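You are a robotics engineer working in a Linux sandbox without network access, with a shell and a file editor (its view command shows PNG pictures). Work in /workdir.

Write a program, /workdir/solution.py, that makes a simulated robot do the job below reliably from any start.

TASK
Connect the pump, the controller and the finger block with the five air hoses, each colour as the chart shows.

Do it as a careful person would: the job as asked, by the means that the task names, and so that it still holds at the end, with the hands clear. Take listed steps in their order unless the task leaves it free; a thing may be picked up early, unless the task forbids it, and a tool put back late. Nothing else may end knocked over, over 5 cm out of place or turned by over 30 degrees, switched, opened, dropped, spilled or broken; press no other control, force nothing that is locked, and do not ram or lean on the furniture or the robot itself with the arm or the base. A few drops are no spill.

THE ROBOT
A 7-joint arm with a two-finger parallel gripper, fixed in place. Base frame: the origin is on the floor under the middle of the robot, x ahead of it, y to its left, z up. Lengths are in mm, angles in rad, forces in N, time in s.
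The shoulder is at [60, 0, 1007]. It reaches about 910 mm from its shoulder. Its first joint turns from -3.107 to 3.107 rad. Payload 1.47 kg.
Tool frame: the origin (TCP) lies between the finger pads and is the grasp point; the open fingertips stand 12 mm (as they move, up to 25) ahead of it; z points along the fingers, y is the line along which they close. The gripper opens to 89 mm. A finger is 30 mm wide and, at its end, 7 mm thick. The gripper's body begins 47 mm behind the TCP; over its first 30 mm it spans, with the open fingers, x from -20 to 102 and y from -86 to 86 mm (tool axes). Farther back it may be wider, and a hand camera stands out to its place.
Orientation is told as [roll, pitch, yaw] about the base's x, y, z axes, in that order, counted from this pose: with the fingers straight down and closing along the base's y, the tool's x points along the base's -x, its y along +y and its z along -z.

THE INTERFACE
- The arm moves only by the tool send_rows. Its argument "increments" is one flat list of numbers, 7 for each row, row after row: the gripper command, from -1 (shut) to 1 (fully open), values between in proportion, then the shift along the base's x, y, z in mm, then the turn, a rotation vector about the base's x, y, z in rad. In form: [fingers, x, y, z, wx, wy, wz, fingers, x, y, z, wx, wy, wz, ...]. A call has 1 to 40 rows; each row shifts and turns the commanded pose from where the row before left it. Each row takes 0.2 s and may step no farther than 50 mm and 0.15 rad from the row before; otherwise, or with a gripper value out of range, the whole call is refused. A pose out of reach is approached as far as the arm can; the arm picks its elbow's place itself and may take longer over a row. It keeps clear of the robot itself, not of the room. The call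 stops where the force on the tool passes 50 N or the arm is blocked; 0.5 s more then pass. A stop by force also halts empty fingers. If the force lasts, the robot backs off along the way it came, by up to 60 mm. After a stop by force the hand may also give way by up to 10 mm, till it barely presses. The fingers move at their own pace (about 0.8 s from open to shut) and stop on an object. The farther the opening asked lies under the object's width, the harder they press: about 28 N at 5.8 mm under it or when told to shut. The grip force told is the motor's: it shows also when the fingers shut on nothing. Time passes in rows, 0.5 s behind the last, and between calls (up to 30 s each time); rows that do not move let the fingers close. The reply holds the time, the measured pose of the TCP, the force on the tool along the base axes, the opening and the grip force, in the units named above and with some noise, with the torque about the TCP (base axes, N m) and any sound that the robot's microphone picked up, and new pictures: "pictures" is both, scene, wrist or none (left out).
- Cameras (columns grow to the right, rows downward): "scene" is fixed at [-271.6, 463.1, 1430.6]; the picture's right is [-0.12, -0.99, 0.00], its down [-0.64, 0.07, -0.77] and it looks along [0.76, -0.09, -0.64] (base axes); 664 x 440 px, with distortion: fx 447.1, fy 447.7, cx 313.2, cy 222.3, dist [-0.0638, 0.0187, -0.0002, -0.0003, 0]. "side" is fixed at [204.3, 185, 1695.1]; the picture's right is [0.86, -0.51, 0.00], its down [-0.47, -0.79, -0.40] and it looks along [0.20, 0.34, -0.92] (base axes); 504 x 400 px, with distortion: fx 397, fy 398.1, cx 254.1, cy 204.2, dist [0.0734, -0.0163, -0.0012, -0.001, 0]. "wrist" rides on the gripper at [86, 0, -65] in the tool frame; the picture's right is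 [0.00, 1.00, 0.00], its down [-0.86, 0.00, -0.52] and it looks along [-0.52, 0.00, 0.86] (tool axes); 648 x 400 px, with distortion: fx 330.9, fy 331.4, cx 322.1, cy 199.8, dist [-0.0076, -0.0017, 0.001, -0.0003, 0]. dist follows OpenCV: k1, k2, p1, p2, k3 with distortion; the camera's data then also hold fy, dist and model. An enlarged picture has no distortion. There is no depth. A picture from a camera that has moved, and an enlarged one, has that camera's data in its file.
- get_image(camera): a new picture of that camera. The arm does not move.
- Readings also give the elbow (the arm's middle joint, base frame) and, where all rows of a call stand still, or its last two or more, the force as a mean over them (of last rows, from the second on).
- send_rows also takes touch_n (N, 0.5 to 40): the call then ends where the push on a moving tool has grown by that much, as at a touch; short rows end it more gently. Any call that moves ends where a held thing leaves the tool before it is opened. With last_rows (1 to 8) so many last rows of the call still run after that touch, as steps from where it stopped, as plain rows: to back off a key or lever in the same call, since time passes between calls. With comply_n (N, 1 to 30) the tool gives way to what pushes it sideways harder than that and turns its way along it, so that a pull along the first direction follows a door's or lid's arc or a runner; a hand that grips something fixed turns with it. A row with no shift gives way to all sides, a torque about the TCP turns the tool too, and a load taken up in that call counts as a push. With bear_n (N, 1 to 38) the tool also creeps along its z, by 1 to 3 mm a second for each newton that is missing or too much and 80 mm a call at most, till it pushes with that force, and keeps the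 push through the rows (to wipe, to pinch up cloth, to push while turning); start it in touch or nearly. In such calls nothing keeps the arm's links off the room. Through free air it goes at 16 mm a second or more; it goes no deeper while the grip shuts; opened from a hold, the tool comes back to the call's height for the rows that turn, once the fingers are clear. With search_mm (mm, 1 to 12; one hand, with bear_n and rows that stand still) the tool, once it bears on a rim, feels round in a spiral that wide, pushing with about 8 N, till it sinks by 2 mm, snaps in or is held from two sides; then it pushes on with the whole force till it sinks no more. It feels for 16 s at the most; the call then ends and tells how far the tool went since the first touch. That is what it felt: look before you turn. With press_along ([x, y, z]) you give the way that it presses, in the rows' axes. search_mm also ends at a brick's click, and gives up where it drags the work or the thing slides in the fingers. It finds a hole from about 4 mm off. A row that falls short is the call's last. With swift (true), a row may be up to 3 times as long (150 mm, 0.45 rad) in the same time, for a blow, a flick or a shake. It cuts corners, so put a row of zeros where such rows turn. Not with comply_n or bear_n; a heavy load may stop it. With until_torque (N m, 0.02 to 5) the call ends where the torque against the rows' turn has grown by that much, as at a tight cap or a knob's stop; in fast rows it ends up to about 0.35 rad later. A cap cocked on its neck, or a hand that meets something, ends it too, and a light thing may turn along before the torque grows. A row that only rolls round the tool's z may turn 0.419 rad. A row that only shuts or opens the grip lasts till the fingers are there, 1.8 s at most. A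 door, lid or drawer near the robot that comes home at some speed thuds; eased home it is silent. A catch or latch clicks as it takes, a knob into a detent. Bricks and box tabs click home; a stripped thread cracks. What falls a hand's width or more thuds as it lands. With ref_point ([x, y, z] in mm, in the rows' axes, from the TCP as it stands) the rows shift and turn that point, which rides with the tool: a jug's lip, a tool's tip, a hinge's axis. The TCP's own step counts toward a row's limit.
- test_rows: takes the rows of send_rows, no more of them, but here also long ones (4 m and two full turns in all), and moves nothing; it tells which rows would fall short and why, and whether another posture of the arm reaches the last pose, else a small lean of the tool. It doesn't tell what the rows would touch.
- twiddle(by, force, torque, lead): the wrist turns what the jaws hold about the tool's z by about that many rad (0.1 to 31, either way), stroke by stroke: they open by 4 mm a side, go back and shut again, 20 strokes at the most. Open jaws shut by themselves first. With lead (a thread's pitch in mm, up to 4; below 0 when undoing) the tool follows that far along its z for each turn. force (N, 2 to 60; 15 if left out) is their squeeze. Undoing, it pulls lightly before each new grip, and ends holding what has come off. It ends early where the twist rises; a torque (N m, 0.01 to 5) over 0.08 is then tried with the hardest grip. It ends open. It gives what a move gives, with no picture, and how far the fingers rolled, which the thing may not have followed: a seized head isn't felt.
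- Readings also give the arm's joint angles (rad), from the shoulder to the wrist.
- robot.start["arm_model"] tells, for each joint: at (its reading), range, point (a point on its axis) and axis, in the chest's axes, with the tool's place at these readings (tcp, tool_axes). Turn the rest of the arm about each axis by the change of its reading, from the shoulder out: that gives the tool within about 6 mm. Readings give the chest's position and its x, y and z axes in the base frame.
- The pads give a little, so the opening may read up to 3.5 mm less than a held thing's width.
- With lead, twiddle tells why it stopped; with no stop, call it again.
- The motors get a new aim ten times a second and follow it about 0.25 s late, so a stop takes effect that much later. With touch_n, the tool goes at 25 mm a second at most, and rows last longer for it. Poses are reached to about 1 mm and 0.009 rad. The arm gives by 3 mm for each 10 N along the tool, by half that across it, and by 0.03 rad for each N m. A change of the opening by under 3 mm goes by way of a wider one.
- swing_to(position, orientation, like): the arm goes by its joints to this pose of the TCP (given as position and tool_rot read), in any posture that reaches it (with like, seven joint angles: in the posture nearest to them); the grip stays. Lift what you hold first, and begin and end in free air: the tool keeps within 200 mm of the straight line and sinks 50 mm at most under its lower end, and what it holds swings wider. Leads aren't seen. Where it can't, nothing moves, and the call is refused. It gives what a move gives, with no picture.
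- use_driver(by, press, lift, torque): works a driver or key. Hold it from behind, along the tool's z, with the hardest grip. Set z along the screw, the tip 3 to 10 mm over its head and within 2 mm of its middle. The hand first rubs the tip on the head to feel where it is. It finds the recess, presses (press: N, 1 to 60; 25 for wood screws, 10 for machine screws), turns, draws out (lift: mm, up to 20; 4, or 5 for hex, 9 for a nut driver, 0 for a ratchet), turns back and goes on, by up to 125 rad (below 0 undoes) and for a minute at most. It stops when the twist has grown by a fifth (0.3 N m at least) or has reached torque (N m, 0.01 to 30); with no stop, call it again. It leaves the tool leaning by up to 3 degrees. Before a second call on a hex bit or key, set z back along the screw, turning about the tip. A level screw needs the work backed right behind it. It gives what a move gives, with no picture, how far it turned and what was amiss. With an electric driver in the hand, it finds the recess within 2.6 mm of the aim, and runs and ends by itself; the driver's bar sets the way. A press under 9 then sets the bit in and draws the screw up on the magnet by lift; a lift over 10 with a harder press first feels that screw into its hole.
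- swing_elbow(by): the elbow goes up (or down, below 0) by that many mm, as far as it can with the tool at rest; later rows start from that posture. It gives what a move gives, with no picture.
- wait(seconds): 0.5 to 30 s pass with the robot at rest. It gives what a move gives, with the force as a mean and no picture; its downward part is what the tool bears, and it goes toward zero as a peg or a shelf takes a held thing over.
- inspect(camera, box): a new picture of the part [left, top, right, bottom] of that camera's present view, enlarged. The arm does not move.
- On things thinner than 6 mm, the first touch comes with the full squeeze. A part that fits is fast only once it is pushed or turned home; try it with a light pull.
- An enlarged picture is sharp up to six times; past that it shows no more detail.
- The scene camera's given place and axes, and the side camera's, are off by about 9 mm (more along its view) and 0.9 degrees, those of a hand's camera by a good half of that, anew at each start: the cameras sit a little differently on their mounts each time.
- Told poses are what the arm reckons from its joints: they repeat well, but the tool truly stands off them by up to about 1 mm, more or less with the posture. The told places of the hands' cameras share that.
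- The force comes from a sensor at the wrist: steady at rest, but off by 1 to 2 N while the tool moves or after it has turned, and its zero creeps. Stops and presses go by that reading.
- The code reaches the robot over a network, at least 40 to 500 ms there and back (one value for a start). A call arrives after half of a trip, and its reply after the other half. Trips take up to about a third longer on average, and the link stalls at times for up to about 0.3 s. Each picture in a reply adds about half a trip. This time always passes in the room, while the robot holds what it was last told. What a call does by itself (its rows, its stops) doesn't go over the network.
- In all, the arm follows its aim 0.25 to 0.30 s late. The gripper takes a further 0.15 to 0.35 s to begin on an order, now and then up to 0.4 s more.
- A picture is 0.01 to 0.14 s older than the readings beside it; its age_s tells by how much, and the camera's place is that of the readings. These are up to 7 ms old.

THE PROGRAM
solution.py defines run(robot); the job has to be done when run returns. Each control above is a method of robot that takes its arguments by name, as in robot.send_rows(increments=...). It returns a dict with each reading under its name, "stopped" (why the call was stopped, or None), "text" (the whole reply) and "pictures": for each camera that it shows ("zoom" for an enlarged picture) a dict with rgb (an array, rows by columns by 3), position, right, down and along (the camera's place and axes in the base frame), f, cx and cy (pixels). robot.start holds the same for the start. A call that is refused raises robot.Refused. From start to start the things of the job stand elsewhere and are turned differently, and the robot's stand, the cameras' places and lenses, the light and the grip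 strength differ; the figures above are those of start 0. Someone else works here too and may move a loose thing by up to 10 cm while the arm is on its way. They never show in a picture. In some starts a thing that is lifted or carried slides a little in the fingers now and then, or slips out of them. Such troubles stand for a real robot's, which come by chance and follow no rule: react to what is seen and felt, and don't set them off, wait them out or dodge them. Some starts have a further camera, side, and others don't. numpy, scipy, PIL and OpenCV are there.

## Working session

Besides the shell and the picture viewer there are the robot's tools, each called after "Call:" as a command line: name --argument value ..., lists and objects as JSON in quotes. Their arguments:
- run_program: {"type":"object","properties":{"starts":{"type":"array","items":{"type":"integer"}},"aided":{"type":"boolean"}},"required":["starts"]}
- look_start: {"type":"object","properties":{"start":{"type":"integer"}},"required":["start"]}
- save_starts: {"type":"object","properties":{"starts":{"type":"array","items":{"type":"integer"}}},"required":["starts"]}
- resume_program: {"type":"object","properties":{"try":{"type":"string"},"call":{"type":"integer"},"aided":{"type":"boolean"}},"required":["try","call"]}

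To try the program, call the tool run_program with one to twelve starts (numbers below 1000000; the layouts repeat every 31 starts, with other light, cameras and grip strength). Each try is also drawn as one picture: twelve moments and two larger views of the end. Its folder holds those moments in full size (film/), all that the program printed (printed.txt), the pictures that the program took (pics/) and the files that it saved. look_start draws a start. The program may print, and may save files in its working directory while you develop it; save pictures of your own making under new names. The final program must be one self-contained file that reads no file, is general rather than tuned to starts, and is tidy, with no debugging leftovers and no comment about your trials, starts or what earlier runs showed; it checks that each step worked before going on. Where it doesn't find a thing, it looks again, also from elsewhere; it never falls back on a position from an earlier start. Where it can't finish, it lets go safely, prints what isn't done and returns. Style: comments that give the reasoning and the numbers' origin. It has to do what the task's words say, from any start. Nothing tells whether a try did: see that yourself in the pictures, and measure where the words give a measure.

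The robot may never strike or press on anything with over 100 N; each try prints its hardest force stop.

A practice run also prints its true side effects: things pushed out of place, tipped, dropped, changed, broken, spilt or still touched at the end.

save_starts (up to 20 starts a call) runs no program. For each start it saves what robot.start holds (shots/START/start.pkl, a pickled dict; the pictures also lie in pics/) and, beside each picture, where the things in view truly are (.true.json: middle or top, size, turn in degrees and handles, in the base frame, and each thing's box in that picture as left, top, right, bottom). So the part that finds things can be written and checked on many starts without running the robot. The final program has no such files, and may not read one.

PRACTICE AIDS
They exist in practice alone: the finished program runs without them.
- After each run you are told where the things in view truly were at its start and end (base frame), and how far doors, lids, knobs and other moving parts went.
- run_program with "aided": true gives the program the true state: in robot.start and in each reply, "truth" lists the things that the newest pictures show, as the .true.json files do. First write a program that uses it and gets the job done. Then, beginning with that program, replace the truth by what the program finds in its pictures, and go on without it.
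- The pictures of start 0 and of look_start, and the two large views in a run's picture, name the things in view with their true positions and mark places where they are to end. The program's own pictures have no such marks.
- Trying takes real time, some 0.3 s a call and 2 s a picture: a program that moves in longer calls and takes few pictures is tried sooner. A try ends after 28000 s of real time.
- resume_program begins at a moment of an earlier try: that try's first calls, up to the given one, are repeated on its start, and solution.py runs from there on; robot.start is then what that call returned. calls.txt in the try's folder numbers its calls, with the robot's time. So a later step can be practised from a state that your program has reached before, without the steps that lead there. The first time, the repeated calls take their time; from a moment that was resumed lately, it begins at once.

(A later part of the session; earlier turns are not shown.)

```bash
cd /workdir; cat dev/src/d_plugs.py dev/src/f_hand.py
```

```text
# ---------------------------------------------------------------- the plugs, as seen from above

# A plug's parts along its axis, counted from its middle: (rear end, front end, radius). The lengths are
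# from enlarged pictures, the radii from the gripper's opening on them.
NOZZLE, BARREL, COLLAR = (12.5, 22.5, 3.0), (-14.5, 12.5, 6.5), (-22.5, -14.5, 4.0)
HOSE_RADIUS = 2.5
SEATED_DEPTH = 10.0    # the whole nozzle goes in
PLUG_MATCH = 0.25      # between a shaded plug's match with its pattern (0.4) and a bare hose's (0.1)


def plug_axes(heading, rise=0.0, roll=0.0):
    """Columns: towards the nozzle, to the left, up."""
    return Rotation.from_euler("xyz", [roll, -rise, heading + np.pi / 2]).as_matrix()


class Plug:
    """A plug's pose in the bench frame. Its heading is 0 when it points at the boxes; rise lifts the nozzle."""

    def __init__(self, colour, middle, heading=0.0, rise=0.0, score=0.0):
        self.colour, self.middle, self.score = colour, np.array(middle, float), score
        self.heading, self.rise = heading, rise
        self.axes = plug_axes(heading, rise)
        self.axis = self.axes[:, 0]

    @staticmethod
    def seated(colour, port):
        return Plug(colour, [PORT_U[port], SEATED_DEPTH - NOZZLE[1], PORT_H])

    def along(self, distances):
        return self.middle + np.multiply.outer(distances, self.axis)

    def distance(self, points):
        """How far points are from the plug's surface."""
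        offset = points - self.middle
        s = offset @ self.axis
        radial = np.linalg.norm(offset - s[..., None] * self.axis, axis=-1)
        return np.min([np.hypot(np.maximum(radial - radius, 0), np.maximum(np.maximum(rear - s, s - front), 0))
                       for rear, front, radius in (NOZZLE, BARREL, COLLAR)], axis=0)


class Sight:
    """A picture of the bench, in the bench frame, sorted into the five colours."""

    def __init__(self, view, bench):
        self.view = view = view.seen_from(bench.origin, bench.axes)
        rows, columns = view.rgb.shape[:2]
        ground = view.on_level(np.mgrid[:columns:8, :rows:8].T.reshape(-1, 2), 0)
        on_bench = (ground[:, 1] < 0) & (np.abs(ground[:, 0] - PORT_U.mean()) < 320)
        grey = np.median(view.rgb[::8, ::8].reshape(-1, 3)[on_bench | ~on_bench.any()], axis=0)
        balanced = cv2.GaussianBlur((view.rgb / np.maximum(grey, 1)).astype(np.float32), (0, 0), 0.6)
        colours = colour_maps(balanced)
        coloured = colours.max(2)

        # The boxes and the black fingers hide the bench.
        face = np.r_[np.linspace([-40, 2, 0], [PORT_U[-1] + 40, 2, 0], 12),
                     np.linspace([PORT_U[-1] + 40, 2, BOX_H], [-40, 2, BOX_H], 12)]
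        black = ((balanced.max(2) < 0.4) & (coloured < 0.5)).astype(np.float32)
        self.unhidden = 1 - cv2.morphologyEx(black, cv2.MORPH_OPEN, np.ones((15, 15)))
        self.open = cv2.fillPoly(self.unhidden.copy(), [view.project(face).astype(np.int32)], 0)

        # White is what is lighter than the bench around it, however unevenly that is lit. The
        # bench's light is a mean over about 18 mm that gives outliers less and less weight.
        light = balanced.min(2)
        small, plain = (cv2.resize(x, None, fx=0.25, fy=0.25, interpolation=cv2.INTER_AREA)
                        for x in (light, self.open * (coloured < 0.3)))
        blur, weight = 0.25 * 18 * view.focal[0] / view.place[2], plain
        for _ in range(4):
            around = cv2.GaussianBlur(small * weight, (0, 0), blur) / (cv2.GaussianBlur(weight, (0, 0), blur) + 1e-6)
            weight = plain / (1 + ((small / (around + 1e-3) - 1) / 0.05) ** 2)
        white = np.clip((light / (cv2.resize(around, (columns, rows)) + 1e-3) - 1.04) / 0.14, 0, 1) * (1 - coloured)
        self.colours = np.dstack([colours, white]).astype(np.float32)
        self.others = [cv2.dilate(colours[..., [other for other in range(4) if other not in (colour, YELLOW)]].max(2),
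                                  np.ones((2, 2))) for colour in range(len(COLOURS))]

    def outline(self, plug, margin):
        """A mask of the pixels that a plug covers."""
        mask = np.zeros(self.open.shape, np.uint8)
        ring = np.array([plug.axes @ [0, np.cos(a), np.sin(a)] for a in np.arange(12) * np.pi / 6])
        for rear, front, radius in (NOZZLE, BARREL, COLLAR):
            rims = plug.along([rear - margin, front + margin])[:, None] + (radius + margin) * ring
            cv2.fillConvexPoly(mask, cv2.convexHull(self.view.project(rims.reshape(-1, 3)).round().astype(np.int32)), 1)
        return mask > 0

    def unexplained(self, known):
        """The pixels that show the bench's surroundings, and none of the known plugs."""
        counts = self.open.copy()
        for plug in known:
            counts[self.outline(plug, 1.0)] = 0
        return counts

    def layers(self, colour, known=()):
        """What tells of one colour's plugs: that colour, brass, and whether the pixel counts.

        Pixels that a known plug explains count no longer, and those of another colour's hose count little.
        """
        counts = self.unexplained(known) * (1 - 0.7 * self.others[colour])
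        return np.dstack([self.colours[..., colour] * counts, self.colours[..., YELLOW] * counts, counts])


def plug_pattern(s, y, slant, colour):
    """How a plug looks at points s (along) and y (across) of the plane through its axis that faces the camera.

    slant is the cotangent of the angle between its axis and the way to the camera. The result weighs
    the layers of a Sight so that a perfect match sums up to 1 and a bare bench to less than 0.
    """
    def covers(rear, front, radius):
        bulge = abs(slant) * np.sqrt(np.maximum(radius ** 2 - y ** 2, 0))
        return (np.abs(y) < radius) & (s > rear - bulge) & (s < front + bulge)

    barrel, nozzle, collar = covers(*BARREL), covers(*NOZZLE), covers(*COLLAR)
    hose = covers(COLLAR[0] - 16, COLLAR[0], HOSE_RADIUS) & ~collar
    nozzle, collar = nozzle & (~barrel | (slant > 0)), collar & (~barrel | (slant < 0))
    body = barrel & ~nozzle & ~collar
    around = (np.abs(y) < BARREL[2] + 3) & (s > COLLAR[0] - 12) & (s < NOZZLE[1] + 4) & ~(body | hose | nozzle | collar)
    around = around + 2.0 * ((np.abs(y) < HOSE_RADIUS) & (s > NOZZLE[1] + 3))
    # The hose tells front from rear; the nozzle lies in the shade, and white flanks are as dark as the bench.
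    own = body * (1.0 - 0.8 * (colour == WHITE) * (np.abs(y) > 4.5)) + 1.5 * hose * (1.0 - 0.8 * (np.abs(y) > 1.5))
    brass = 2.0 * collar + 0.8 * nozzle
    # Neighbours may lie close by, so colour outside the plug counts only half against it.
    if colour == YELLOW:
        own, brass = own + (brass > 0), np.zeros_like(brass)
    weights = np.stack([2 * own - around - (brass > 0),
                        2 * brass - (colour != YELLOW) * (0.5 * around + own),
                        -own - brass], -1)
    return (weights / (own + brass).sum()).astype(np.float32)


def outlying(u):
    """What a match loses for lying far beside the pump, where plugs seldom get and other things stand."""
    return 0.002 * np.maximum(-100 - u, 0)


def fit_plug(plug, sights, layers, height_known=False):
    """Climb from a rough pose to the one that matches the pictures best."""
    s, y = (grid.ravel() for grid in np.mgrid[-40:36:1.0, -9:9.1:1.0])
    seeing = []
    for sight, layer in zip(sights, layers):
        sight_line = unit(sight.view.place - plug.middle)
        seen = sight.view.sample(layer, plug.along(np.linspace(-20, 20, 9)))[:, 2].mean()
        if (seen > 0.3 and sight_line[2] > 0.55 and abs(sight_line @ plug.axis) < 0.93
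                and sight.view.shows(plug.along([-30, 15])).all()):
            slant = sight_line @ plug.axis / np.linalg.norm(np.cross(sight_line, plug.axis))
            seeing.append((sight.view, layer, sight_line, plug_pattern(s, y, slant, plug.colour)))
    if not seeing:
        return Plug(plug.colour, plug.middle, plug.heading, plug.rise, -1.0)

    def match(pose):
        axis = heading_vector(pose[3] + np.pi / 2, pose[4])
        sums = sum((view.sample(layer, pose[:3] + np.outer(s, axis) + np.outer(y, unit(np.cross(axis, line))))
                    * weights).sum(0) for view, layer, line, weights in seeing)
        share = sums.sum() / max(0.1 * len(seeing) - 0.9 * sums[2], 0.9)    # of what could be seen
        # Unless the pictures say otherwise, it lies low and as steep as supposed. Its hose cannot run into the boxes.
        return (share - 0.002 * (pose[2] - BARREL[2]) - (pose[4] - plug.rise) ** 2
                - 0.03 * max(pose[1] - 38 * axis[1], 0) - outlying(pose[0]))

    pose = np.r_[plug.middle, plug.heading, plug.rise]
    stereo = len(seeing) > 1 and not height_known
    line = np.mean([line / line[2] for _, _, line, _ in seeing], axis=0)
    if not stereo and not height_known:    # one picture tells no height
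        pose[:3] -= line * (pose[2] - BARREL[2] - 13 * abs(plug.rise))
    best = match(pose)
    for size in (2.0, 1.0, 0.5, 0.25):
        for _ in range(8):
            axis, before = heading_vector(pose[3] + np.pi / 2), best
            moves = [np.r_[axis, 0, 0], np.r_[np.cross(axis, UP), 0, 0], np.r_[0, 0, 0, 0.06, 0]]
            if stereo:
                moves += [np.r_[line, 0, 0], np.r_[0, 0, 0, 0, 0.06]]
            for move, sign in itertools.product(moves, (size, -size)):
                moved = pose + sign * move
                moved[2] = max(moved[2], BARREL[2] + 13 * abs(moved[4]))    # the barrel's lower end is on the bench
                score = match(moved)
                if score > best:
                    pose, best = moved, score
            if best == before:
                break
    return Plug(plug.colour, pose[:3], wrap(pose[3]), pose[4], best)


def depth_in_port(sights, colour, port):
    """How deep a plug of this colour sits in a port, or None if none does."""
    s, y = (grid.ravel() for grid in np.mgrid[-34:8:1.0, -9:9.1:1.0])    # the front end may be hidden
    depths, scores = np.arange(0, SEATED_DEPTH + 3.1, 0.5), []
    plug = Plug.seated(colour, port)
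    for sight in sights:
        line = unit(sight.view.place - plug.middle)
        if line[2] > 0.55 and sight.view.sample(sight.unhidden, plug.along(np.arange(-30, 6, 3))).mean() > 0.8:
            layer = np.dstack([sight.colours[..., colour], sight.colours[..., YELLOW], np.ones_like(sight.open)])
            weights = plug_pattern(s, y, line[1] / np.hypot(line[0], line[2]), colour)
            points = plug.along(np.add.outer(depths - SEATED_DEPTH, s)) + np.outer(y, unit(np.cross(plug.axis, line)))
            scores.append((sight.view.sample(layer * sight.unhidden[..., None], points) * weights).sum((1, 2)))
    scores = np.median(scores, axis=0) if scores else -np.ones(1)
    # An empty port scores under -0.6, a plug that is half hidden by a hose over -0.25.
    return depths[scores.argmax()] if scores.max() > -0.42 else None


def find_plugs(sights, colour, count, known, region):
    """Up to so many loose plugs of a colour within a region (u and f from, to), the best match first."""
    cell, half = 2.0, 18
    u, f = np.meshgrid(np.arange(*region[:2], cell), np.arange(*region[2:], cell))
    x, y = np.meshgrid(*[np.arange(-half, half + 1) * cell] * 2)
    headings = np.arange(-np.pi, np.pi, np.pi / 12)
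    patterns = [plug_pattern(y * np.cos(a) - x * np.sin(a), x * np.cos(a) + y * np.sin(a), 0.3, colour)
                for a in headings]
    found, least = [], PLUG_MATCH + 0.2 * (colour == YELLOW)    # two strands of yellow hose look much like a plug

    def plan_at(height, layers):
        """The pictures' layers, laid out on a level plane."""
        plan = sum(sight.view.sample(layer, np.dstack([u, f, np.full_like(u, height)]))
                   for sight, layer in zip(sights, layers))
        return plan / np.maximum(plan[..., 2:], 1)

    def best_of(rough, layers):
        """Fit all, and the best once more if it has tilted, as it then looks different."""
        best, start = max(((fit_plug(plug, sights, layers), plug) for plug in rough), key=lambda pair: pair[0].score)
        return fit_plug(best, sights, layers) if start.rise or abs(best.rise) > 0.1 else best

    def lying(heights, layers):
        """Fit the three best places of a level plug's pattern, and the best of them also end for end."""
        rough = []
        for height in heights:
            plan = cv2.copyMakeBorder(plan_at(height, layers), *[half] * 4, cv2.BORDER_CONSTANT)
            for heading, pattern in zip(headings, patterns):
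                _, score, _, (column, row) = cv2.minMaxLoc(cv2.matchTemplate(plan, pattern, cv2.TM_CCORR) - outlying(u))
                rough.append(Plug(colour, [u[row, column], f[row, column], height], heading, 0.0, score))
        tried = []
        for plug in sorted(rough, key=lambda plug: -plug.score):
            if len(tried) < 3 and all(np.linalg.norm(plug.along(15) - other.along(15)) > 14 for other in tried):
                tried.append(plug)
        best = best_of(tried, layers)
        turned = best_of([Plug(colour, best.along(BARREL[0] + BARREL[1]), best.heading + np.pi)], layers)
        return max(best, turned, key=lambda plug: plug.score)

    def standing(height, layers):
        """A steep plug looks different from each side, but it is the thickest patch of its colour."""
        thickness = gaussian_filter(plan_at(height, layers)[..., 0], 4 / cell) - 3 * outlying(u)
        row, column = np.unravel_index(thickness.argmax(), u.shape)
        middle = [u[row, column], f[row, column], height]
        return best_of([Plug(colour, middle, heading, -np.arcsin(height / 25)) for heading in headings[::3]], layers)

    while len(found) < count:
        layers = [sight.layers(colour, [*known, *found]) for sight in sights]
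        best = lying((7.0, 16.0), layers)    # on the bench, or on top of another plug
        if best.score < least + 0.15:
            # Among the hoses of seated plugs it may be caught high up, or hang with its nozzle on the bench.
            best = max(best, lying((26.0, 37.0, 48.0, 59.0), layers), standing(12.0, layers), standing(18.0, layers),
                       key=lambda plug: plug.score - 0.1 * abs(plug.rise))
        if best.score < least:
            break
        found.append(best)
    return found


# ---------------------------------------------------------------- the held plug and its port, close up

def circle(at, radius, span, count):
    """Points and tangents of an arc round the x axis, span to either side of its top."""
    angles = np.radians(np.linspace(-span, span, count))
    return np.array([[(at, radius * np.sin(a), radius * np.cos(a)), (0, np.cos(a), -np.sin(a))] for a in angles])


def fit_edges(view, place, axes, edges, ranges, spread):
    """Lay a model's edges on those of a picture. Gives its place, its axes and the match (0 to 1).

    The model may shift along the line of sight, to the left and up in the picture, tilt and turn.
    ranges are the values of these five to try first; spread is how far each is expected to be off.
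    """
    line = unit(place - view.place)
    left = unit(axes[:, 1] - line * (line @ axes[:, 1]))
    shifts = np.array([line, left, np.cross(line, left)])
    points = edges[:, 0] @ axes.T
    tangents = unit(view.project(place + points + 0.1 * edges[:, 1] @ axes.T) - view.project(place + points))
    scale = view.focal[0] / np.linalg.norm(place - view.place)    # pixels a mm

    def matches(slopes, changes):
        turns = Rotation.from_rotvec(changes[:, 3:] @ axes[:, 1:].T).as_matrix()
        slope = view.sample(slopes, (place + changes[:, :3] @ shifts)[:, None] + points @ turns.transpose(0, 2, 1))
        across = slope[..., :3] * tangents[:, 1:] - slope[..., 3:] * tangents[:, :1]
        return np.tanh(np.linalg.norm(across, axis=-1)).mean(1) - 0.01 * ((changes / spread) ** 2).sum(1)

    changes = np.array(list(itertools.product(*ranges)), float)
    steps = np.array(list(itertools.product(*[(-1, 0, 1) if len(tried) > 1 else (0,) for tried in ranges])))
    for blur in (0.35, 0.18, 0.1):    # mm
        image = cv2.GaussianBlur(np.sqrt(view.rgb.astype(np.float32)), (0, 0), blur * scale)
        slopes = np.dstack(np.gradient(image, axis=(1, 0))) * np.float32(blur * scale)
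        scores = np.concatenate([matches(slopes, part) for part in np.array_split(changes, len(changes) // 3000 + 1)])
        best = changes[scores.argmax()]
        for size in (1.0, 1.0, 1.0, 0.5, 0.5, 0.5, 0.25, 0.25):
            changes = best + steps * size * blur * np.array([4, 1, 1, 0.08, 0.05])
            scores = matches(slopes, changes)
            best = changes[scores.argmax()]
    return place + best[:3] @ shifts, Rotation.from_rotvec(best[3:] @ axes[:, 1:].T).as_matrix() @ axes, scores.max()


def plug_rims():
    """The edges of a plug that show from behind and above, counted from the barrel's rear end."""
    sides = [[(s, side * COLLAR[2], 0), (1, 0, 0)]
             for side in (-1, 1) for s in np.linspace(COLLAR[0] + 1, COLLAR[1], 5)]
    # The barrel's ends are chamfered by 0.8 mm, the collar's by 0.3 mm.
    edges = np.r_[circle(BARREL[1] - 0.8, BARREL[2], 70, 24), circle(BARREL[0], BARREL[2] - 0.8, 125, 36),
                  circle(COLLAR[1], COLLAR[2], 70, 12), circle(COLLAR[0], COLLAR[2] - 0.3, 120, 24), sides]
    edges[:, 0, 0] -= BARREL[0]    # tilting about the barrel's rear end keeps a fit's values apart
    return edges


def find_held_plug(view, middle, axes):
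    """The pose of the plug between the fingers, from where it is expected.

    The camera sees it from behind: the rims' sizes give its distance, the space between them its tilt.
    """
    # The pads fix it sideways, but between them it may have slid and tilted.
    ranges = (np.arange(-9, 10, 3), np.arange(-1.5, 2, 0.75), np.arange(-7, 7.1, 0.5),
              np.arange(-0.39, 0.4, 0.03), (-0.01, 0.01))
    rear = middle + BARREL[0] * axes[:, 0]
    rear, axes, match = fit_edges(view, rear, axes, plug_rims(), ranges, [6, 2, 5, 0.25, 0.03])
    return rear - BARREL[0] * axes[:, 0], axes, match


def find_port(view, port):
    """The middle of a port in the bench frame, from the rims of its hole and of its ring."""
    edges = np.r_[circle(0, 3.5, 174, 30), circle(0, 9.0, 45, 12)]
    across = np.arange(-4, 4.1, 0.4)
    place, _, match = fit_edges(view, PORTS[port], plug_axes(0.0), edges,
                                ((0,), across, across, (0,), (0,)), [1, 2, 2, 1, 1])
    return place + (place - view.place) * place[1] / (view.place[1] - place[1]), match


def find_gap(view, port):
    """How far a plug in a port stands out from its seat, measured against the port's ring in the same picture."""
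    across = np.arange(-5, 5.1, 0.4)
    mouth, axes, _ = fit_edges(view, PORTS[port], plug_axes(0.0), circle(0, 9.0, 110, 36),
                               ((0,), across, across, (0,), (0,)), [1, 3, 3, 1, 1])
    seat = mouth + (BARREL[0] - BARREL[1]) * axes[:, 0]
    rear, _, _ = fit_edges(view, seat, axes, plug_rims(),
                           ((0,), across[9:17], across, (0,), (-0.04, 0, 0.04)), [1, 2, 5, 1, 0.1])
    ray = rear - view.place    # the plug is on this ray, at the port's height
    log("gap", PORT_NAMES[port], (mouth - PORTS[port]).round(1), (seat - rear - ray * (seat - rear)[2] / ray[2]).round(2))
    return (seat - rear - ray * (seat - rear)[2] / ray[2])[1]
```

```bash
cd /workdir; cat dev/src/e_grasp.py
```

```text
# ---------------------------------------------------------------- room for the fingers

REGION = (-240.0, 620.0, -300.0, 0.0)    # u and f, from and to: where plugs can lie
CELL = 1.5
LEVELS = np.array([2.5, 6, 10, 14, 19, 25, 32, 39, 46])    # heights at which hoses are looked for
FINGER_REACH = 23.6    # fingertips ahead of the TCP when nearly shut, by touching the bench
# The hand leans back, or its body would meet the soft fingers that stand on the finger block.
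LEAN, LEAST_LEAN, MOST_LEAN = -0.21, -0.15, -0.42
GRIP_AT = -12.0        # TCP along the plug: the pads then stop 4 mm short of the box
HOSE_LENGTH = 660      # a little over a hose's length, as traced in pictures
DRAG_LIFT = 16.0       # a hose is drawn this high, so that the fingertips pass over lying plugs


@functools.lru_cache(maxsize=None)
def hand_points(opening):
    """Points on the undersides of the gripper, in the tool frame: fingertips, the gap between them, the rest.

    The fingers' and the body's sizes are from the robot's data, the linkage's from pictures of the hand.
    """
    def block(xs, ys, zs):
        return [(x, side * y, z) for x in xs for y in ys for z in zs for side in (-1, 1)]

    inner = opening / 2
    tips = block(np.linspace(-15, 15, 11), inner + np.linspace(0, 7, 4), [FINGER_REACH])
    gap = block(np.linspace(-12, 15, 10), np.arange(1, inner, 2), [FINGER_REACH])
    rest = block([-15, 15], [inner, inner + 7], np.linspace(15, -16, 5))
    rest += block(np.linspace(-8, 8, 5), [inner + 10, inner + 13], [15, 0, -16])
    for z in np.linspace(-20, -47, 8):    # the linkage flares out
        rest += block(np.linspace(-18, 18, 5), [0, np.interp(-z, [18, 47], [inner + 13, 58])], [z])
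    rest += block(np.linspace(-20, 102, 14), [0, 12, 25, 40], [-47])
    rest += block([-20, 0, 20], [66], [-70]) + block([-58], [0, 30], [-83, -118])
    return np.array(tips), np.array(gap), np.array(rest)


def map_values(values, points):
    """Values of a map over the bench (its last two axes) at these points."""
    column = np.clip(np.rint((points[..., 0] - REGION[0]) / CELL).astype(int), 0, values.shape[-1] - 1)
    row = np.clip(np.rint((points[..., 1] - REGION[2]) / CELL).astype(int), 0, values.shape[-2] - 1)
    return values[..., row, column]


class Scene:
    """The loose plugs, and where hoses run, from several pictures."""

    def __init__(self, sights, chart, seated):
        self.sights = sights
        self.seated = [Plug.seated(chart[port], port) for port in seated]
        self.loose = []
        for colour in (0, 2, 3, WHITE, YELLOW):    # the harder ones last, when more is explained
            count = 2 - sum(plug.colour == colour for plug in self.seated)
            self.loose += find_plugs(sights, colour, count, self.seated + self.loose, REGION)

        # A hose can only be where all pictures show its colour, but for those in which something hides the place.
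        u, f = np.meshgrid(np.arange(*REGION[:2], CELL), np.arange(REGION[2], 90, CELL))
        self.cells = np.dstack([u, f, np.zeros_like(u)])
        self.hoses = np.zeros((len(COLOURS), len(LEVELS), *u.shape), np.float32)
        images = []
        for sight in sights:
            counts = sight.unexplained(self.seated + self.loose)[..., None]
            hose = cv2.dilate(sight.colours.max(2), np.ones((2, 2)))[..., None]
            images.append(np.dstack([sight.colours, 1 - hose]) * counts)
        front = f[:, 0] < -2
        for level, height in enumerate(LEVELS):
            seen = np.array([sight.view.sample(image, self.cells[front] + height * UP)
                             for sight, image in zip(sights, images)])
            shown = np.sort(seen[..., :-1], axis=0)[-2 if level else -1]    # one picture tells no height
            self.hoses[:, level, front] = np.moveaxis(np.minimum(shown, 1 - seen[..., -1:].max(0)), -1, 0)

    def trace_hose(self, plug, length=150):
        """Points 6 mm apart along the hose that leaves a plug, as far as it can be followed."""
        shown = gaussian_filter(self.hoses[plug.colour], (0, 0.8, 0.8))
        paths, gains = plug.along([[COLLAR[0]]]), np.ones((1, 1))
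        headings, scores = np.array([plug.heading - np.pi / 2]), np.zeros(1)
        levels = np.abs(LEVELS - plug.middle[2]).argmin(keepdims=True)
        turns, climbs = (grid.ravel() for grid in np.meshgrid(np.linspace(-0.4, 0.4, 9), [-1, 0, 1]))
        for _ in range(length // 6):    # a beam search, which bridges the gaps where other hoses cross
            headings = np.add.outer(headings, turns).ravel()
            levels = np.clip(np.add.outer(levels, climbs).ravel(), 0, len(LEVELS) - 1)
            paths, gains = np.repeat(paths, len(turns), axis=0), np.repeat(gains, len(turns), axis=0)
            ends = np.c_[paths[:, -1, :2] + 6 * np.c_[np.cos(headings), np.sin(headings)], LEVELS[levels]]
            new = (np.linalg.norm((paths[:, :-2] - ends[:, None]) * [1, 1, 0.3], axis=2) > 6).all(1)
            gain = map_values(shown, ends)[levels, np.arange(len(ends))] * new
            scores = np.add.outer(scores, -2 * turns ** 2 - 0.15 * np.abs(climbs)).ravel() + gain - 0.03 * levels
            order = np.argsort(-scores)
            _, firsts = np.unique(np.c_[ends[:, :2] // CELL, levels][order], axis=0, return_index=True)
            kept = order[np.sort(firsts)[:150]]
            paths, gains = np.concatenate([paths, ends[:, None]], axis=1)[kept], np.c_[gains, gain][kept]
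            headings, levels, scores = headings[kept], levels[kept], scores[kept]
        return paths[0, :np.cumsum(gains[0] - 0.3).argmax() + 1]

    def lying_over(self, plug):
        """The colours of the hoses that lie over a plug's half of its own: they hide it where they cross."""
        path = self.trace_hose(plug, HOSE_LENGTH // 2)
        shown = map_values(self.hoses.max(1), np.linspace(path[:-1], path[1:], 4).reshape(-1, 3)) > 0.6
        return set(np.flatnonzero((shown & ~shown[plug.colour]).sum(1) > 2))

    def lost_ends(self):
        """For each plug that does not show: a stand-in at the place to which its hose can be followed."""
        ends = []
        for plug in self.seated + self.loose:
            if sum(other.colour == plug.colour for other in self.seated + self.loose) == 1:
                path = self.trace_hose(plug, HOSE_LENGTH)
                path = path[:np.argmax(np.r_[path[:, 0], np.inf] > BENCH_END + 20)]
                if len(path) > 12:
                    way = unit((path[-1] - path[-5]) * [1, 1, 0])
                    ends.append(Plug(plug.colour, path[-1] - COLLAR[0] * way, np.arctan2(-way[0], way[1])))
        return ends


class Room:
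    """Heights of what stands in the hand's way, but for some plugs and for a stretch of hose."""

    def __init__(self, scene, but=(), but_hose=None):
        u, f = scene.cells[..., 0], scene.cells[..., 1]
        self.solid = []    # with the margin that the hand needs, and with one that is comfortable
        for margin in (1.0, 3.5):
            top = np.where((f > -margin) & (u > -50) & (u < PORT_U[-1] + 50), BOX_H + margin, -99.0)
            top[(f > 25 - margin) & (np.abs(u - PORT_U[8]) < 65)] = 190    # the soft fingers
            for plug in scene.seated + scene.loose:
                if plug not in but:
                    near = (np.abs(u - plug.middle[0]) < 30) & (np.abs(f - plug.middle[1]) < 30)
                    covered = plug.distance(scene.cells[near] + plug.middle[2] * UP) < margin
                    top[near] = np.maximum(top[near], np.where(covered, plug.middle[2] + BARREL[2], -99.0))
            self.solid.append(top)
        filled = scene.hoses > 0.6
        if but_hose is not None:
            colour, path = but_hose
            corners = ((path[:, :2] - REGION[::2]) / CELL).round().astype(np.int32)
            own = cv2.polylines(np.zeros(u.shape, np.uint8), [corners], False, 1, round(11 / CELL))
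            filled[colour, :, own > 0] = False
        self.hose_top = (filled.any(0) * (LEVELS + HOSE_RADIUS)[:, None, None]).max(0)

    def cost(self, place, axes, opening):
        """How awkward it is to come down to a pose: 0 if all is clear, about 1 with a hose in the way."""
        tips, gap, rest = (place + points @ axes.T for points in hand_points(opening))
        points = np.r_[tips, gap, rest]
        if (map_values(self.solid[0], points) > points[:, 2]).any():
            return np.inf
        between = map_values(self.hose_top, gap) - gap[:, 2].min()
        return (0.1 * np.sqrt((map_values(self.solid[1], points) > points[:, 2]).sum())
                + 3.0 * np.mean(map_values(self.hose_top, tips) > tips[:, 2])
                + 1.0 * np.mean(map_values(self.hose_top, rest) > rest[:, 2])
                + 1.5 * np.mean(between > 0) + 4.0 * np.mean(between > 12))


class Grasp:
    """A pose of the tool in the bench frame, for gripping a thing whose middle is at target.

    With a run-up the fingers come down that far ahead of the pose, at entry, and slide back to it.
    """

    def __init__(self, target, frame, lean, along, side, opening, run_up=0):
        self.target, self.opening, self.run_up, self.cost = target, opening, run_up, 0.0
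        self.axes = frame @ tool_axes(0, lean, 0)
        place, up = target + frame @ [along, side, 0], frame[:, 2]
        bite = (target - place - self.axes @ [15, 0, FINGER_REACH]) @ up
        lowest = (place + hand_points(opening)[0] @ self.axes.T)[:, 2].min()
        # The fingertips go 7 mm under the thing's middle, or to 1 mm over the bench.
        lift = max(bite - 7, (1 - lowest) / up[2])
        self.place, self.bite, self.tip_height = place + lift * up, bite - lift, lowest + lift * up[2]
        self.entry = self.place + run_up * frame[:, 0]

    def shunned(self, failed):
        """The cost of being like a grasp that failed, and a little for being near one."""
        distances = np.array([np.linalg.norm(self.place - other.place) for other in failed])
        return np.sum(0.4 * np.exp(-distances / 5) + 0.25 * np.exp(-(distances / 25) ** 2))


def combing_grasp(scene, room, plug, lean, failed):
    """A grasp on a plug that has another close alongside, or None.

    No finger fits between the two from above. But one that slides in from ahead pushes the other plug back.
    """
    beside = [other for other in scene.loose if crowds(other, plug) and other.axis @ plug.axis > 0.8
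              and abs((other.middle - plug.middle) @ plug.axes[:, 1]) > 10]
    if not beside or max(each.middle[2] for each in (plug, *beside)) > BARREL[2] + 4:    # all have to lie on the bench
        return None
    # At this opening a finger passes 2.5 mm from the barrel, and meets the nozzle of a plug that touches it.
    choices = [Grasp(plug.middle, plug_axes(plug.heading), lean, GRIP_AT, 0, 18, run_up) for run_up in range(15, 80, 3)]
    there = Room(scene, [plug, *beside]).cost(choices[0].place, choices[0].axes, 18) + choices[0].shunned(failed)
    for grasp in choices:
        grasp.cost = 0.6 + there + room.cost(grasp.entry, grasp.axes, 18) + 0.004 * grasp.run_up
    return min(choices, key=lambda grasp: grasp.cost)


def barrel_grasps(scene, plug, failed=(), lean=LEAN):
    """For each twist of the hand against a plug the grasp on its barrel that keeps best clear; the best first."""
    room = Room(scene, [plug])
    combing = combing_grasp(scene, room, plug, lean, failed)
    found = [combing] if combing and combing.cost < np.inf else []
    pitch = plug.rise - np.clip(plug.rise, -0.1, 0.04)    # so much tilt the hand's lean can make up for at the port
    for twist in (0, -0.12, 0.12, -0.3, 0.3, -0.5, 0.5):
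        choices = []
        for opening, side, roll in itertools.product((26, 22, 18, 34, 38), (0, -2, 2, -4, 4), (0, -0.15, 0.15)):
            # The closing fingers turn the plug into line, if they get down on both sides of it.
            slack = opening / 2 - abs(side) - BARREL[2] - 15 * abs(np.sin(twist))
            if 2 <= slack < 10:
                grasp = Grasp(plug.middle, plug_axes(plug.heading + twist, pitch, roll), lean, GRIP_AT, side, opening)
                grasp.cost = (room.cost(grasp.place, grasp.axes, opening) + grasp.shunned(failed)
                              + 0.5 * abs(twist) + abs(roll) + 0.02 * abs(side) + 0.15 / slack + 0.003 * opening
                              + 0.15 * max(4 - grasp.bite, 0))
                choices += [grasp] * bool(grasp.bite > 2.5 and grasp.cost < np.inf)
        found += sorted(choices, key=lambda grasp: grasp.cost)[:1]
    return sorted(found, key=lambda grasp: grasp.cost)


def hose_grasps(scene, plug, path, failed=()):
    """Grasps on the hose behind a plug, the best first."""
    room, found = Room(scene, (), (plug.colour, path)), []
    for i in range(3, len(path) - 2):
        stretch = path[i - 2:i + 3]
        ahead = stretch[0] - stretch[-1]
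        frame = plug_axes(np.arctan2(-ahead[0], ahead[1]))
        middle = np.r_[stretch[:, :2].mean(0), stretch[:, 2].min()]
        choices = []
        for opening, side in ((18, 0), (18, -3), (18, 3), (13, 0)):
            grasp = Grasp(middle, frame, -0.06, -1.5, side, opening)
            grasp.cost = (2 * room.cost(grasp.place, grasp.axes, opening) + grasp.shunned(failed)
                          + 0.02 * abs(side) + 0.5 / opening + 0.004 * 6 * i)
            choices.append(grasp)
        if middle[0] < BENCH_END - 15:
            found.append(min(choices, key=lambda grasp: grasp.cost))
    return sorted((grasp for grasp in found if grasp.cost < np.inf), key=lambda grasp: grasp.cost)


# ---------------------------------------------------------------- the order of the work

def covering(plug, port, drifts=(0.0,)):
    """From 0 to 1: how badly a plug in this port would be in the way of gripping a loose plug.

    The hand needs 24 mm beside a seated plug, and is at ease with 38. The loose one may yet drift.
    """
    lane = np.add.outer(plug.along([-15, 10])[:, 0], drifts)
    return float(np.clip((38 - max(lane.min() - PORT_U[port], PORT_U[port] - lane.max())) / 16, 0, 1)) ** 2


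def crowds(other, plug):
    """Whether another plug lies where a finger has to go."""
    return other is not plug and other.distance(plug.along(np.linspace(-19, 8, 7))).min() < 17


def falling(plug, partner):
    """From 0 to 1: the risk that a plug slides off the bench while its hose's other end goes to a port.

    The hose is stiff enough to push it along its own axis, by up to 80 % of the other end's way forward.
    """
    pushed = 0.8 * max(-partner.middle[1], 0) * max(plug.axis[0], 0)
    return float(np.clip((plug.middle[0] + pushed - BENCH_END + 55) / 40, 0, 1))


def wedging(plug, partner):
    """From 0 to 1: the risk that a slanting plug gets too near the boxes while its hose's other end goes to a port.

    It follows about half of that end's way forward. The hand is 66 mm wide to either side, and twists by 0.4 rad.
    """
    left = max(-plug.middle[1] + 0.55 * (partner.middle[1] + NOZZLE[0]), NOZZLE[1] * plug.axis[1])
    return float(np.clip((12 + 66 * np.sin(np.clip(abs(plug.heading) - 0.4, 0, np.pi / 2)) - left) / 25, 0, 1))


def plan_order(scene, chart, seated, first_cost):
    """The plug and port to do next, such that seated plugs come to cover the fewest loose ones.

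    A search over all orders, and over both ways round for each hose.
    """
    loose, ports = scene.loose, [port for port in range(10) if port not in seated]
    over = [scene.lying_over(plug) for plug in loose]
    crowding = [[crowds(other, plug) for other in loose] for plug in loose]
    risks = [[2 * falling(other, plug) + 1.5 * wedging(other, plug) for other in loose] for plug in loose]
    partners = [[j for j, other in enumerate(loose) if other.colour == plug.colour and other is not plug]
                for plug in loose]

    @functools.lru_cache(maxsize=None)
    def cover(i, port, partner_port, far_port, waited):
        """How badly a filled port, whose hose ends in far_port, will cover a loose plug after so many steps."""
        # Each step may nudge a loose plug a little. When its hose's other end is lifted, the loop
        # springs open by about 15 mm, and the plug follows a carry towards its own side a little.
        drifts, distance = [-2.0 * waited, 2.0 * waited], -loose[i].middle[1]
        if partner_port is not None:
            other = loose[partners[i][0]].middle
            outward = np.sign(loose[i].middle[0] - other[0])
            drifts.append(outward * (15 + 0.15 * max(outward * (PORT_U[partner_port] - other[0]), 0)))
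            distance += 0.4 * other[1]
        elif port in seated and (far_port is None or far_port in seated) and distance > 70:
            return min(first_cost[i], 1.0) / 1.5    # that hose is there to be seen, and is in the grasp's cost
        # Far from the boxes only the seated plug's hose may come to lie in the way. With its far
        # end in a port too, it lies in a V whose tip is 220 mm from the boxes.
        bend = 0 if far_port is None else np.interp(distance, [50, 220], [0, 0.5]) * (PORT_U[far_port] - PORT_U[port])
        weight = np.interp(distance, [55, 140], [1, 0.5 if bend else 0.35])
        return weight * covering(loose[i], port, np.array(drifts) - bend)

    @functools.lru_cache(maxsize=None)
    def rest(left, filled):
        """The least cost of the plugs that are left once these further ports are filled, and its first step."""
        best = (np.inf if left else 0.0, None, None)
        # An end that waits for its turn wanders along the boxes, so finish a hose soon.
        waiting = 0.06 * sum(not any(j in left for j in partners[i]) for i in left)
        taken = {*filled, *seated}
        far = {port: next((other for other in taken - {port} if chart[other] == chart[port]), None) for port in taken}
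        for i in left:
            plug = loose[i]
            own = next((port for port in filled if chart[port] == plug.colour), None)
            if filled:
                trouble = (max(0.1, *(1.5 * cover(i, port, own, far[port], min(len(filled), 4)) for port in taken))
                           + 0.7 * any(crowding[i][j] for j in left))
            else:
                trouble = first_cost[i]
            trouble += waiting + sum(risks[i][j] for j in partners[i] if j in left)
            first_end = any(j in left for j in partners[i])
            free = [port for port in ports if chart[port] == plug.colour and port not in filled]
            for port in free:
                # A long carry swings the hose about, and with it the loose hoses that lie on it.
                way = abs(PORT_U[port] - plug.middle[0]) / 200
                cost = trouble + (0.3 if first_end else 0.05) * way ** 2
                cost += 0.3 * (0.3 + way) * any(loose[j].colour in over[i] for j in left)
                # Ends that change sides twist the loop, which then hooks other hoses.
                if first_end and (plug.middle[0] < loose[partners[i][0]].middle[0]) != (port == free[0]):
                    cost += 0.4
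                cost += rest(left - {i}, filled | {port})[0]
                best = min(best, (cost, i, port), key=lambda choice: choice[0])
        return best

    _, i, port = rest(frozenset(range(len(loose))), frozenset())
    return loose[i], port


def lying_cost(scene, room, plug, moved, chart, coming):
    """How bad a place it is for a plug to be moved to. coming are the ports that are about to be filled."""
    grasp = Grasp(moved.middle, moved.axes, LEAN, GRIP_AT, 0, 26)
    others = [other for other in scene.loose if other is not plug]
    if not (-130 < moved.middle[0] < BENCH_END - 20 and moved.middle[1] > -240):
        return np.inf
    return (min(room.cost(grasp.place, grasp.axes, 26), 3.0)
            + 1.5 * any(crowds(moved, other) or crowds(other, moved) for other in others)
            + 3.0 * max((covering(moved, port) for port in coming), default=0)
            + 0.4 * max(covering(moved, port) for port in range(10) if chart[port] != plug.colour)
            + sum(falling(moved, other) for other in others if other.colour == plug.colour)
            + sum((plug.middle[0] < other.middle[0]) != (moved.middle[0] < other.middle[0])    # a twisted loop
                  for other in others if other.colour == plug.colour)
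            + 0.3 * moved.heading ** 2)


def parking_place(scene, plug, chart, coming, heading=0.0, near=None):
    """Where best to lay a plug that is gripped by its barrel: near where it lay, or near another place."""
    room = Room(scene, [plug], (plug.colour, scene.trace_hose(plug)))
    near = plug.middle if near is None else near
    places = [Plug(plug.colour, [u, f, BARREL[2]], heading) for u in np.arange(-100, BENCH_END - 25, 5)
              for f in np.clip(near[1] + np.array([0, -25, -50, 25]), -170, -45) if abs(u - near[0]) < 200]
    return min(places, key=lambda moved: lying_cost(scene, room, plug, moved, chart, coming)
               + 0.003 * np.linalg.norm(moved.middle - near))


def along_boxes(plug):
    """Whether a plug lies aslant with its nozzle at the boxes' fronts."""
    return abs(plug.heading) > 0.5 and plug.along(NOZZLE[1])[1] > -12


def after_drag(plug, pivot, grip, shift):
    """Where a plug comes to rest when its hose is gripped, moved by shift, and let go.

    The hose is springy. It straightens from its loop through the place where it was let go, and takes
    back a third of a move along itself, or the first 40 mm if it was pressing the plug against a box.
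    """
    strand, length = unit((grip + shift - pivot) * [1, 1, 0]), np.linalg.norm(plug.middle - grip)
    back = np.linalg.norm(grip - pivot) - np.linalg.norm(grip + shift - pivot)
    length += max(back / 3, min(back, 40) if plug.along(NOZZLE[1])[1] > -6 else -np.inf)
    room = np.clip(-(grip + shift)[1] / (length + NOZZLE[1]), 0, 1)
    if along_boxes(plug) and strand[1] > room:    # it cannot swing past the boxes, and slides along them
        strand = np.array([np.sign(plug.axis[0]) * np.sqrt(1 - room ** 2), room, 0])
    middle = grip + shift + length * strand
    middle[1:] = min(middle[1], -NOZZLE[1] - 1), BARREL[2]
    return Plug(plug.colour, middle, np.arctan2(-strand[0], strand[1]))


def best_drag(scene, plug, chart, coming, failed, tried):
    """The cost, the grasp on its hose and the shift of the hand that best draw a plug clear, or None.

    After shifts that were tried and have not been enough, the next is longer and by choice goes another way.
    """
    shortest = min(30 + 35 * len(tried), 100)
    path = scene.trace_hose(plug, 220)
    pivot = plug.middle + 270 * unit(path[-1] - plug.middle)    # the loop, half the hose's length away
    room = Room(scene, [plug], (plug.colour, path))
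    partners = [other for other in scene.seated + scene.loose
                if other.colour == plug.colour and np.linalg.norm(other.middle - plug.middle) > 1]
    ways = list(itertools.product(np.radians(np.arange(-100, 101, 20)), (30, 40, 50, 65, 80, 100, 125, 150)))
    best = (np.inf, None, None)
    for grasp in hose_grasps(scene, plug, path[:26], failed)[:5]:
        back = np.arctan2(*(grasp.target - plug.middle)[1::-1])
        across = heading_vector(back + np.pi / 2)
        inward = sum(np.sign(across @ (other.middle - plug.middle)) for other in partners)
        for turn, distance in ways:
            shift = distance * heading_vector(back + turn)
            hand = grasp.place + shift
            closing = max(inward * np.sin(turn), 0)    # a move that closes the loop tends to spring back
            repeated = sum(min(old @ old / distance ** 2, 1) * max(unit(old) @ unit(shift), 0) ** 8 for old in tried)
            cost = grasp.cost + 0.003 * distance + 0.5 * closing + 0.7 * repeated
            if distance < shortest or cost > best[0] or hand[1] < REGION[2] or hand[0] > BENCH_END - 15:
                continue
            # The plug lands only roughly where it should, so there has to be room on either side.
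            landings = [after_drag(plug, pivot, grasp.target, shift + side * (3 + 0.04 * distance) * across)
                        for side in (-1, 0, 1)]
            cost += np.mean([lying_cost(scene, room, plug, moved, chart, coming) for moved in landings])
            if cost < best[0]:
                cost += 0.5 * max(room.cost(grasp.place + share * shift + DRAG_LIFT * UP, grasp.axes, 6)
                                  for share in np.linspace(0.2, 1, 5))
                cost += 0.5 * min(room.cost(hand + 4 * UP, grasp.axes, 13), 2.0)
                best = min(best, (cost, grasp, shift), key=lambda drag: drag[0])
    return best if best[1] else None
```

```bash
cd /workdir; sed -n 1,240p dev/src/g_job.py
```

```text
# ---------------------------------------------------------------- the job

CARRY_H = 80.0     # a carried plug's axis: the fingertips then pass 20 mm over the seated plugs
HOVER_H = 100.0    # the fingertips are then 25 mm over the seated plugs
AWKWARD = 1.0      # a grasp that costs more has a hose in its way
FREE_N = 2.0       # the force sensor is off by up to this much
STAND_OFF = 22.0   # a nozzle this far from its port leaves the port's ring in full view


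class Job:
    """The steps of the work, and what is known of it so far."""

    def __init__(self, robot):
        self.arm = Arm(robot)
        self.calibration = self.bench = self.chart = None
        self.clicked = set()    # ports whose plugs clicked in and stood a pull
        self.failed = []        # grasps that did not work
        self.presses = collections.Counter()    # of each port: how often its plug was found standing out
        self.moves = collections.Counter()    # of each colour: how often it was moved aside since the last click
        self.drags = collections.defaultdict(list)    # of each colour: its hose's drags since a plug of it went in
        self.leans = [LEAN] * len(COLOURS)    # of each colour: the hand's lean for the next grasp on its plugs
        self.hose_missed = False    # whether the last grasp on a hose failed

    # -------- moving and looking in the bench frame

    def in_base(self, place, axes):
        return self.bench.to_base(place), self.bench.axes @ axes

    def tool(self):
        """The tool's measured place and axes in the bench frame."""
        return self.bench.from_base(self.arm.place), self.bench.axes.T @ self.arm.axes

    def move(self, place, axes, via=(), **options):
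        return self.arm.move(*self.in_base(place, axes), via=[self.in_base(*pose) for pose in via], **options)

    def shift(self, by, **options):
        return self.arm.move(self.arm.aim + self.bench.axes @ np.asarray(by, float), **options)

    def look_down(self, u, f):
        """A picture of the bench round (u, f) from 290 mm up, with the hand turned a little if that saves a swing."""
        arm, end = self.arm, np.sign(self.arm.joints[6])
        poses = [arm.camera_pose(self.bench.to_base([u, f, 290]) - 105 * heading_vector(yaw), yaw, 0.2)
                 for yaw in self.bench.heading + end * np.array([0, 0.15, 0.3, 0.45])]
        pose = next((pose for pose in poses if arm.kinematics.posture(pose, end)[0] < 140), poses[0])
        arm.travel(pose, opening=FULL_OPEN, rest=1, picture=True)
        return arm.shot()

    def sights(self, shots):
        """Sort pictures by colour, after learning from the ports in them how the arm errs in these postures."""
        for shot in shots:
            self.calibration.add(shot, 12)
        self.calibration.fit()
        self.bench = self.calibration.bench
        self.arm.correct(self.calibration.errors)
        return [Sight(shot.view(self.arm.errors), self.bench) for shot in shots]

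    # -------- finding the boxes and reading the chart

    def find_bench(self):
        """Sweep the hand camera over the bench till the row of ports shows, then measure it from five sides."""
        arm = self.arm
        for reach, azimuth in itertools.product((310, 220, 400), np.radians([45, 5, 25, 65, 85, -20, -45])):
            eye = arm.kinematics.shoulder + reach * heading_vector(azimuth) + 80 * UP
            arm.travel(arm.camera_pose(eye, azimuth - 0.15, -0.1), opening=FULL_OPEN, rest=1, picture=True)
            rough = find_row(arm.shot().told)
            if rough is None:
                continue
            arm.free_height = rough.origin[2] + 200    # the soft fingers are 180 mm high
            self.calibration, good = Calibration(rough), 0
            # Turning the hand between the pictures tells the camera's seat apart from the ports' places.
            for eye, yaw, pitch, roll in (((100, -230, 230), 0.0, -0.3, 0.0), ((60, -170, 200), -0.55, 0.0, 0.0),
                                          ((250, -190, 220), -0.15, 0.0, 0.3), ((400, -170, 200), -0.35, -0.05, 0.0),
                                          ((300, -220, 200), -0.45, -0.45, 0.0)):
                arm.travel(arm.camera_pose(rough.to_base(eye), rough.heading + yaw, pitch, roll), rest=2, picture=True)
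                good += self.calibration.add(arm.shot(), 25) >= 3
            if good >= 4:
                self.calibration.fit()
                if self.calibration.miss < 2:
                    self.bench = self.calibration.bench
                    return
        raise GiveUp("the row of ports was not found")

    def find_chart(self):
        """The chart stands behind the controller."""
        for u, f, height, pitch in ((290, -230, 330, -0.9), (230, -230, 330, -0.95), (350, -200, 300, -1.0),
                                    (290, -150, 340, -0.8), (150, -230, 330, -0.9)):
            self.arm.travel(self.arm.camera_pose(self.bench.to_base([u, f, height]), self.bench.heading - 0.1, pitch),
                            rest=1, picture=True)
            self.chart = read_chart(self.arm.shot().told)
            if self.chart:
                return
        raise GiveUp("the chart could not be read")

    def survey(self, again=0):
        """Look along the whole row; when looking again, from other places. Gives the scene and the filled ports."""
        stops = np.linspace(-10, 490, 4) if not again else np.linspace(-120, 540, 6) + 25 * (again % 3 - 1)
        if self.tool()[0][0] > stops.mean():
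            stops = stops[::-1]
        # Looks that also differ across the row tell the height of hoses that run along it.
        across = ((-100, -60), (-150, -90), (-70, -120))[again % 3] if again else (-100,)
        sights = self.sights([self.look_down(u, f) for u, f in zip(stops, itertools.cycle(across))])
        depths = {port: depth_in_port(sights, self.chart[port], port) for port in range(10)}
        depths = {port: depth for port, depth in depths.items() if depth is not None}
        return Scene(sights, self.chart, depths), depths

    # -------- gripping and letting go

    def port_pose(self, port, depth):
        """The tool's pose for a plug held as planned, with its nozzle so deep in a port."""
        lying = Grasp(np.array([PORT_U[port], depth - NOZZLE[1], BARREL[2]]), plug_axes(0.0), LEAN, GRIP_AT, 0, 22)
        return lying.place + (PORT_H - BARREL[2]) * UP, lying.axes

    def route(self, grasp, onward):
        """The poses over a grasp, at it and onward, in the base frame."""
        poses = (np.r_[grasp.place[:2], HOVER_H], grasp.axes), (grasp.place, grasp.axes), *onward
        return [self.in_base(*pose) for pose in poses]

    def in_reach(self, grasps, onward):
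        """The first of the grasps from which the wrist can turn on to the onward poses, if it is not much worse."""
        return next((grasp for grasp in grasps if grasp.cost < grasps[0].cost + 0.7
                     and self.arm.kinematics.best_end(self.route(grasp, onward), self.arm.joints)), None)

    def hover(self, grasp, onward):
        """Go over a grasp, in a posture that also reaches the onward poses. Gives the view from there, or None."""
        over = np.r_[grasp.place[:2], HOVER_H]
        if self.arm.prepare(self.route(grasp, onward)) and self.move(
                over, grasp.axes, via=[(over + 40 * UP, grasp.axes)], opening=grasp.opening, rest=2, picture=True):
            return self.sights([self.arm.shot()])[0]
        log("no hover")
        return None

    def grip(self, grasp, width, spare=0.0):
        """Go down from over a grasp and shut the fingers. True if they hold this width, or up to spare more."""
        if grasp.run_up:
            log("comb", grasp.run_up)
            self.move(np.r_[grasp.entry[:2], HOVER_H], grasp.axes)
        if not self.move(grasp.entry + 10 * UP, grasp.axes, step=5, touch_n=8):
            log("blocked on the way down", self.tool()[0].round(1))
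            return False
        if grasp.run_up and not (self.move(grasp.entry + UP, grasp.axes, step=2, touch_n=3)
                                 and self.move(grasp.place + UP, grasp.axes, step=3, touch_n=6)):
            log("comb blocked", (self.tool()[0] - grasp.place).round(1), self.arm.force)
            return False
        # Feel for the bench: that sets the fingertips' height better than the pictures do.
        touched = not self.move(grasp.place - 3.5 * (grasp.tip_height < 2) * UP, grasp.axes, step=1.2, touch_n=3)
        short = self.tool()[0][2] - grasp.place[2]
        log("down: touched", touched, "short %.1f bite %.1f" % (short, grasp.bite), (self.tool()[0] - grasp.place).round(1))
        if touched and short > max(grasp.bite - 1.5, 1.5):    # they stand on something
            return False
        if touched:
            self.shift((0.8 + 0.1 * max(grasp.opening - 26, 0)) * UP)    # fingers grow longer as they shut
        self.arm.move(opening=0, rest=2)
        log("width", self.arm.width)
        return -1.6 < self.arm.width - width < 1.0 + spare    # the pads give a little

    def pick(self, plug, grasp, onward):
        """Grip a plug by its barrel, if it still lies where it was seen."""
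        sight = self.hover(grasp, onward)
        if sight:
            seen = fit_plug(plug, [sight], [sight.layers(plug.colour)], height_known=True)
            log("hover", (seen.middle - plug.middle).round(1), round(seen.heading - plug.heading, 2), "score %.2f %.2f" % (plug.score, seen.score))
            # A bare bench scores -1, a white plug in the hand's shade about -0.3. The fingers have 2 to 6 mm to spare.
            if (seen.score > -0.45 and np.linalg.norm(seen.middle - plug.middle) < 4
                    and abs(wrap(seen.heading - plug.heading)) < 0.15 and self.grip(grasp, 2 * BARREL[2])):
                return True
        self.failed.append(grasp)
        self.withdraw(grasp.opening)
        return False

    def carry(self, place, axes):
        """Lift the held plug over the others, draw it back from the boxes, and take it to a pose."""
        here, here_axes = self.tool()
        height = self.port_pose(0, 0)[0][2] + CARRY_H - PORT_H
        clear = np.array([here[0], min(here[1], -55), height])
        over = np.r_[place[:2], height], axes
        way = [(np.r_[here[:2], height], here_axes), (clear, here_axes), over, over]    # twice, or the corner is cut
        return self.move(place, axes, via=way, step=25, rest=3)

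    def lay_down(self, spot):
        """Lay the held plug on the bench."""
        pose = Grasp(spot.middle, spot.axes, LEAN, GRIP_AT, 0, 22)
        self.carry(pose.place + 45 * UP, pose.axes)
        self.shift((pose.place[2] + 1.5 - self.tool()[0][2]) * UP, step=3, touch_n=3)
        self.withdraw(22)

    def withdraw(self, opening):
        """Open a little, and rise till the fingertips are over everything and no hose clings to them."""
        arm = self.arm
        if arm.opening != opening:
            arm.move(opening=opening, rest=1)
        feel = {"touch_n": 8} if np.linalg.norm(arm.force) > FREE_N else {}
        self.shift(max(125 - self.tool()[0][2], 0) * UP, step=20, **feel)
        for _ in range(6):
            place, pull = self.tool()[0], self.bench.axes.T @ arm.force
            if np.linalg.norm(pull) < FREE_N and (place[2] > 115 or not arm.reply["stopped"]):
                break
            log("caught", place.round(), pull.round(1))
            # A taut hose slips off once the hand has given way to it; but keep off the soft fingers.
            way = 20 * pull * [1, 1, 0] / max(np.hypot(*pull[:2]), FREE_N)
            way[1] = min(way[1], max(-20 - place[1], 0))
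            self.shift(way, step=5, touch_n=4)
            if np.linalg.norm(arm.force) < 12:
                self.shift(max(125 - place[2], 12) * UP, step=5, touch_n=6)

    def holding(self):
        """Whether the fingers stand on a plug's barrel."""
        return abs(self.arm.width - 2 * BARREL[2]) < 2

    # -------- plugging in

    def settle(self, place, axes):
        """Go to a pose, and take out what the joints' friction leaves of the way across the port."""
        self.move(place, axes, rest=2)
        for _ in range(2):
            miss = (place - self.tool()[0]) * [1, 0, 1]
            if np.linalg.norm(miss) < 0.5:
                break
            self.shift(0.8 * miss, rest=2)

    def depth(self, tip):
        """How deep a point of the tool's frame stands in the boxes."""
        place, axes = self.tool()
        return (place + axes @ tip)[1]

    def push_home(self, tip):
        """Push the held plug on till it clicks, then try it with a light pull. Without the click it is only jammed."""
        arm = self.arm
        arm.heard = ""
        for force in (13, 18):    # the catch takes about 10 N, and the arm gives 0.4 mm for each N
            self.shift([0, SEATED_DEPTH + 1 + 0.4 * force - self.depth(tip), 0], step=1.5, touch_n=force)
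            log("push: depth %.1f" % self.depth(tip), (self.bench.axes.T @ arm.force).round(1), arm.heard.split(), bool(arm.reply["stopped"]))
            if "snap" in arm.heard or not self.holding():
                break
        if "snap" not in arm.heard or not self.holding():
            return False
        home = self.depth(tip)
        place, axes = self.tool()
        self.move(place - [0, 2, 0], axes, step=1.2, rest=3)
```

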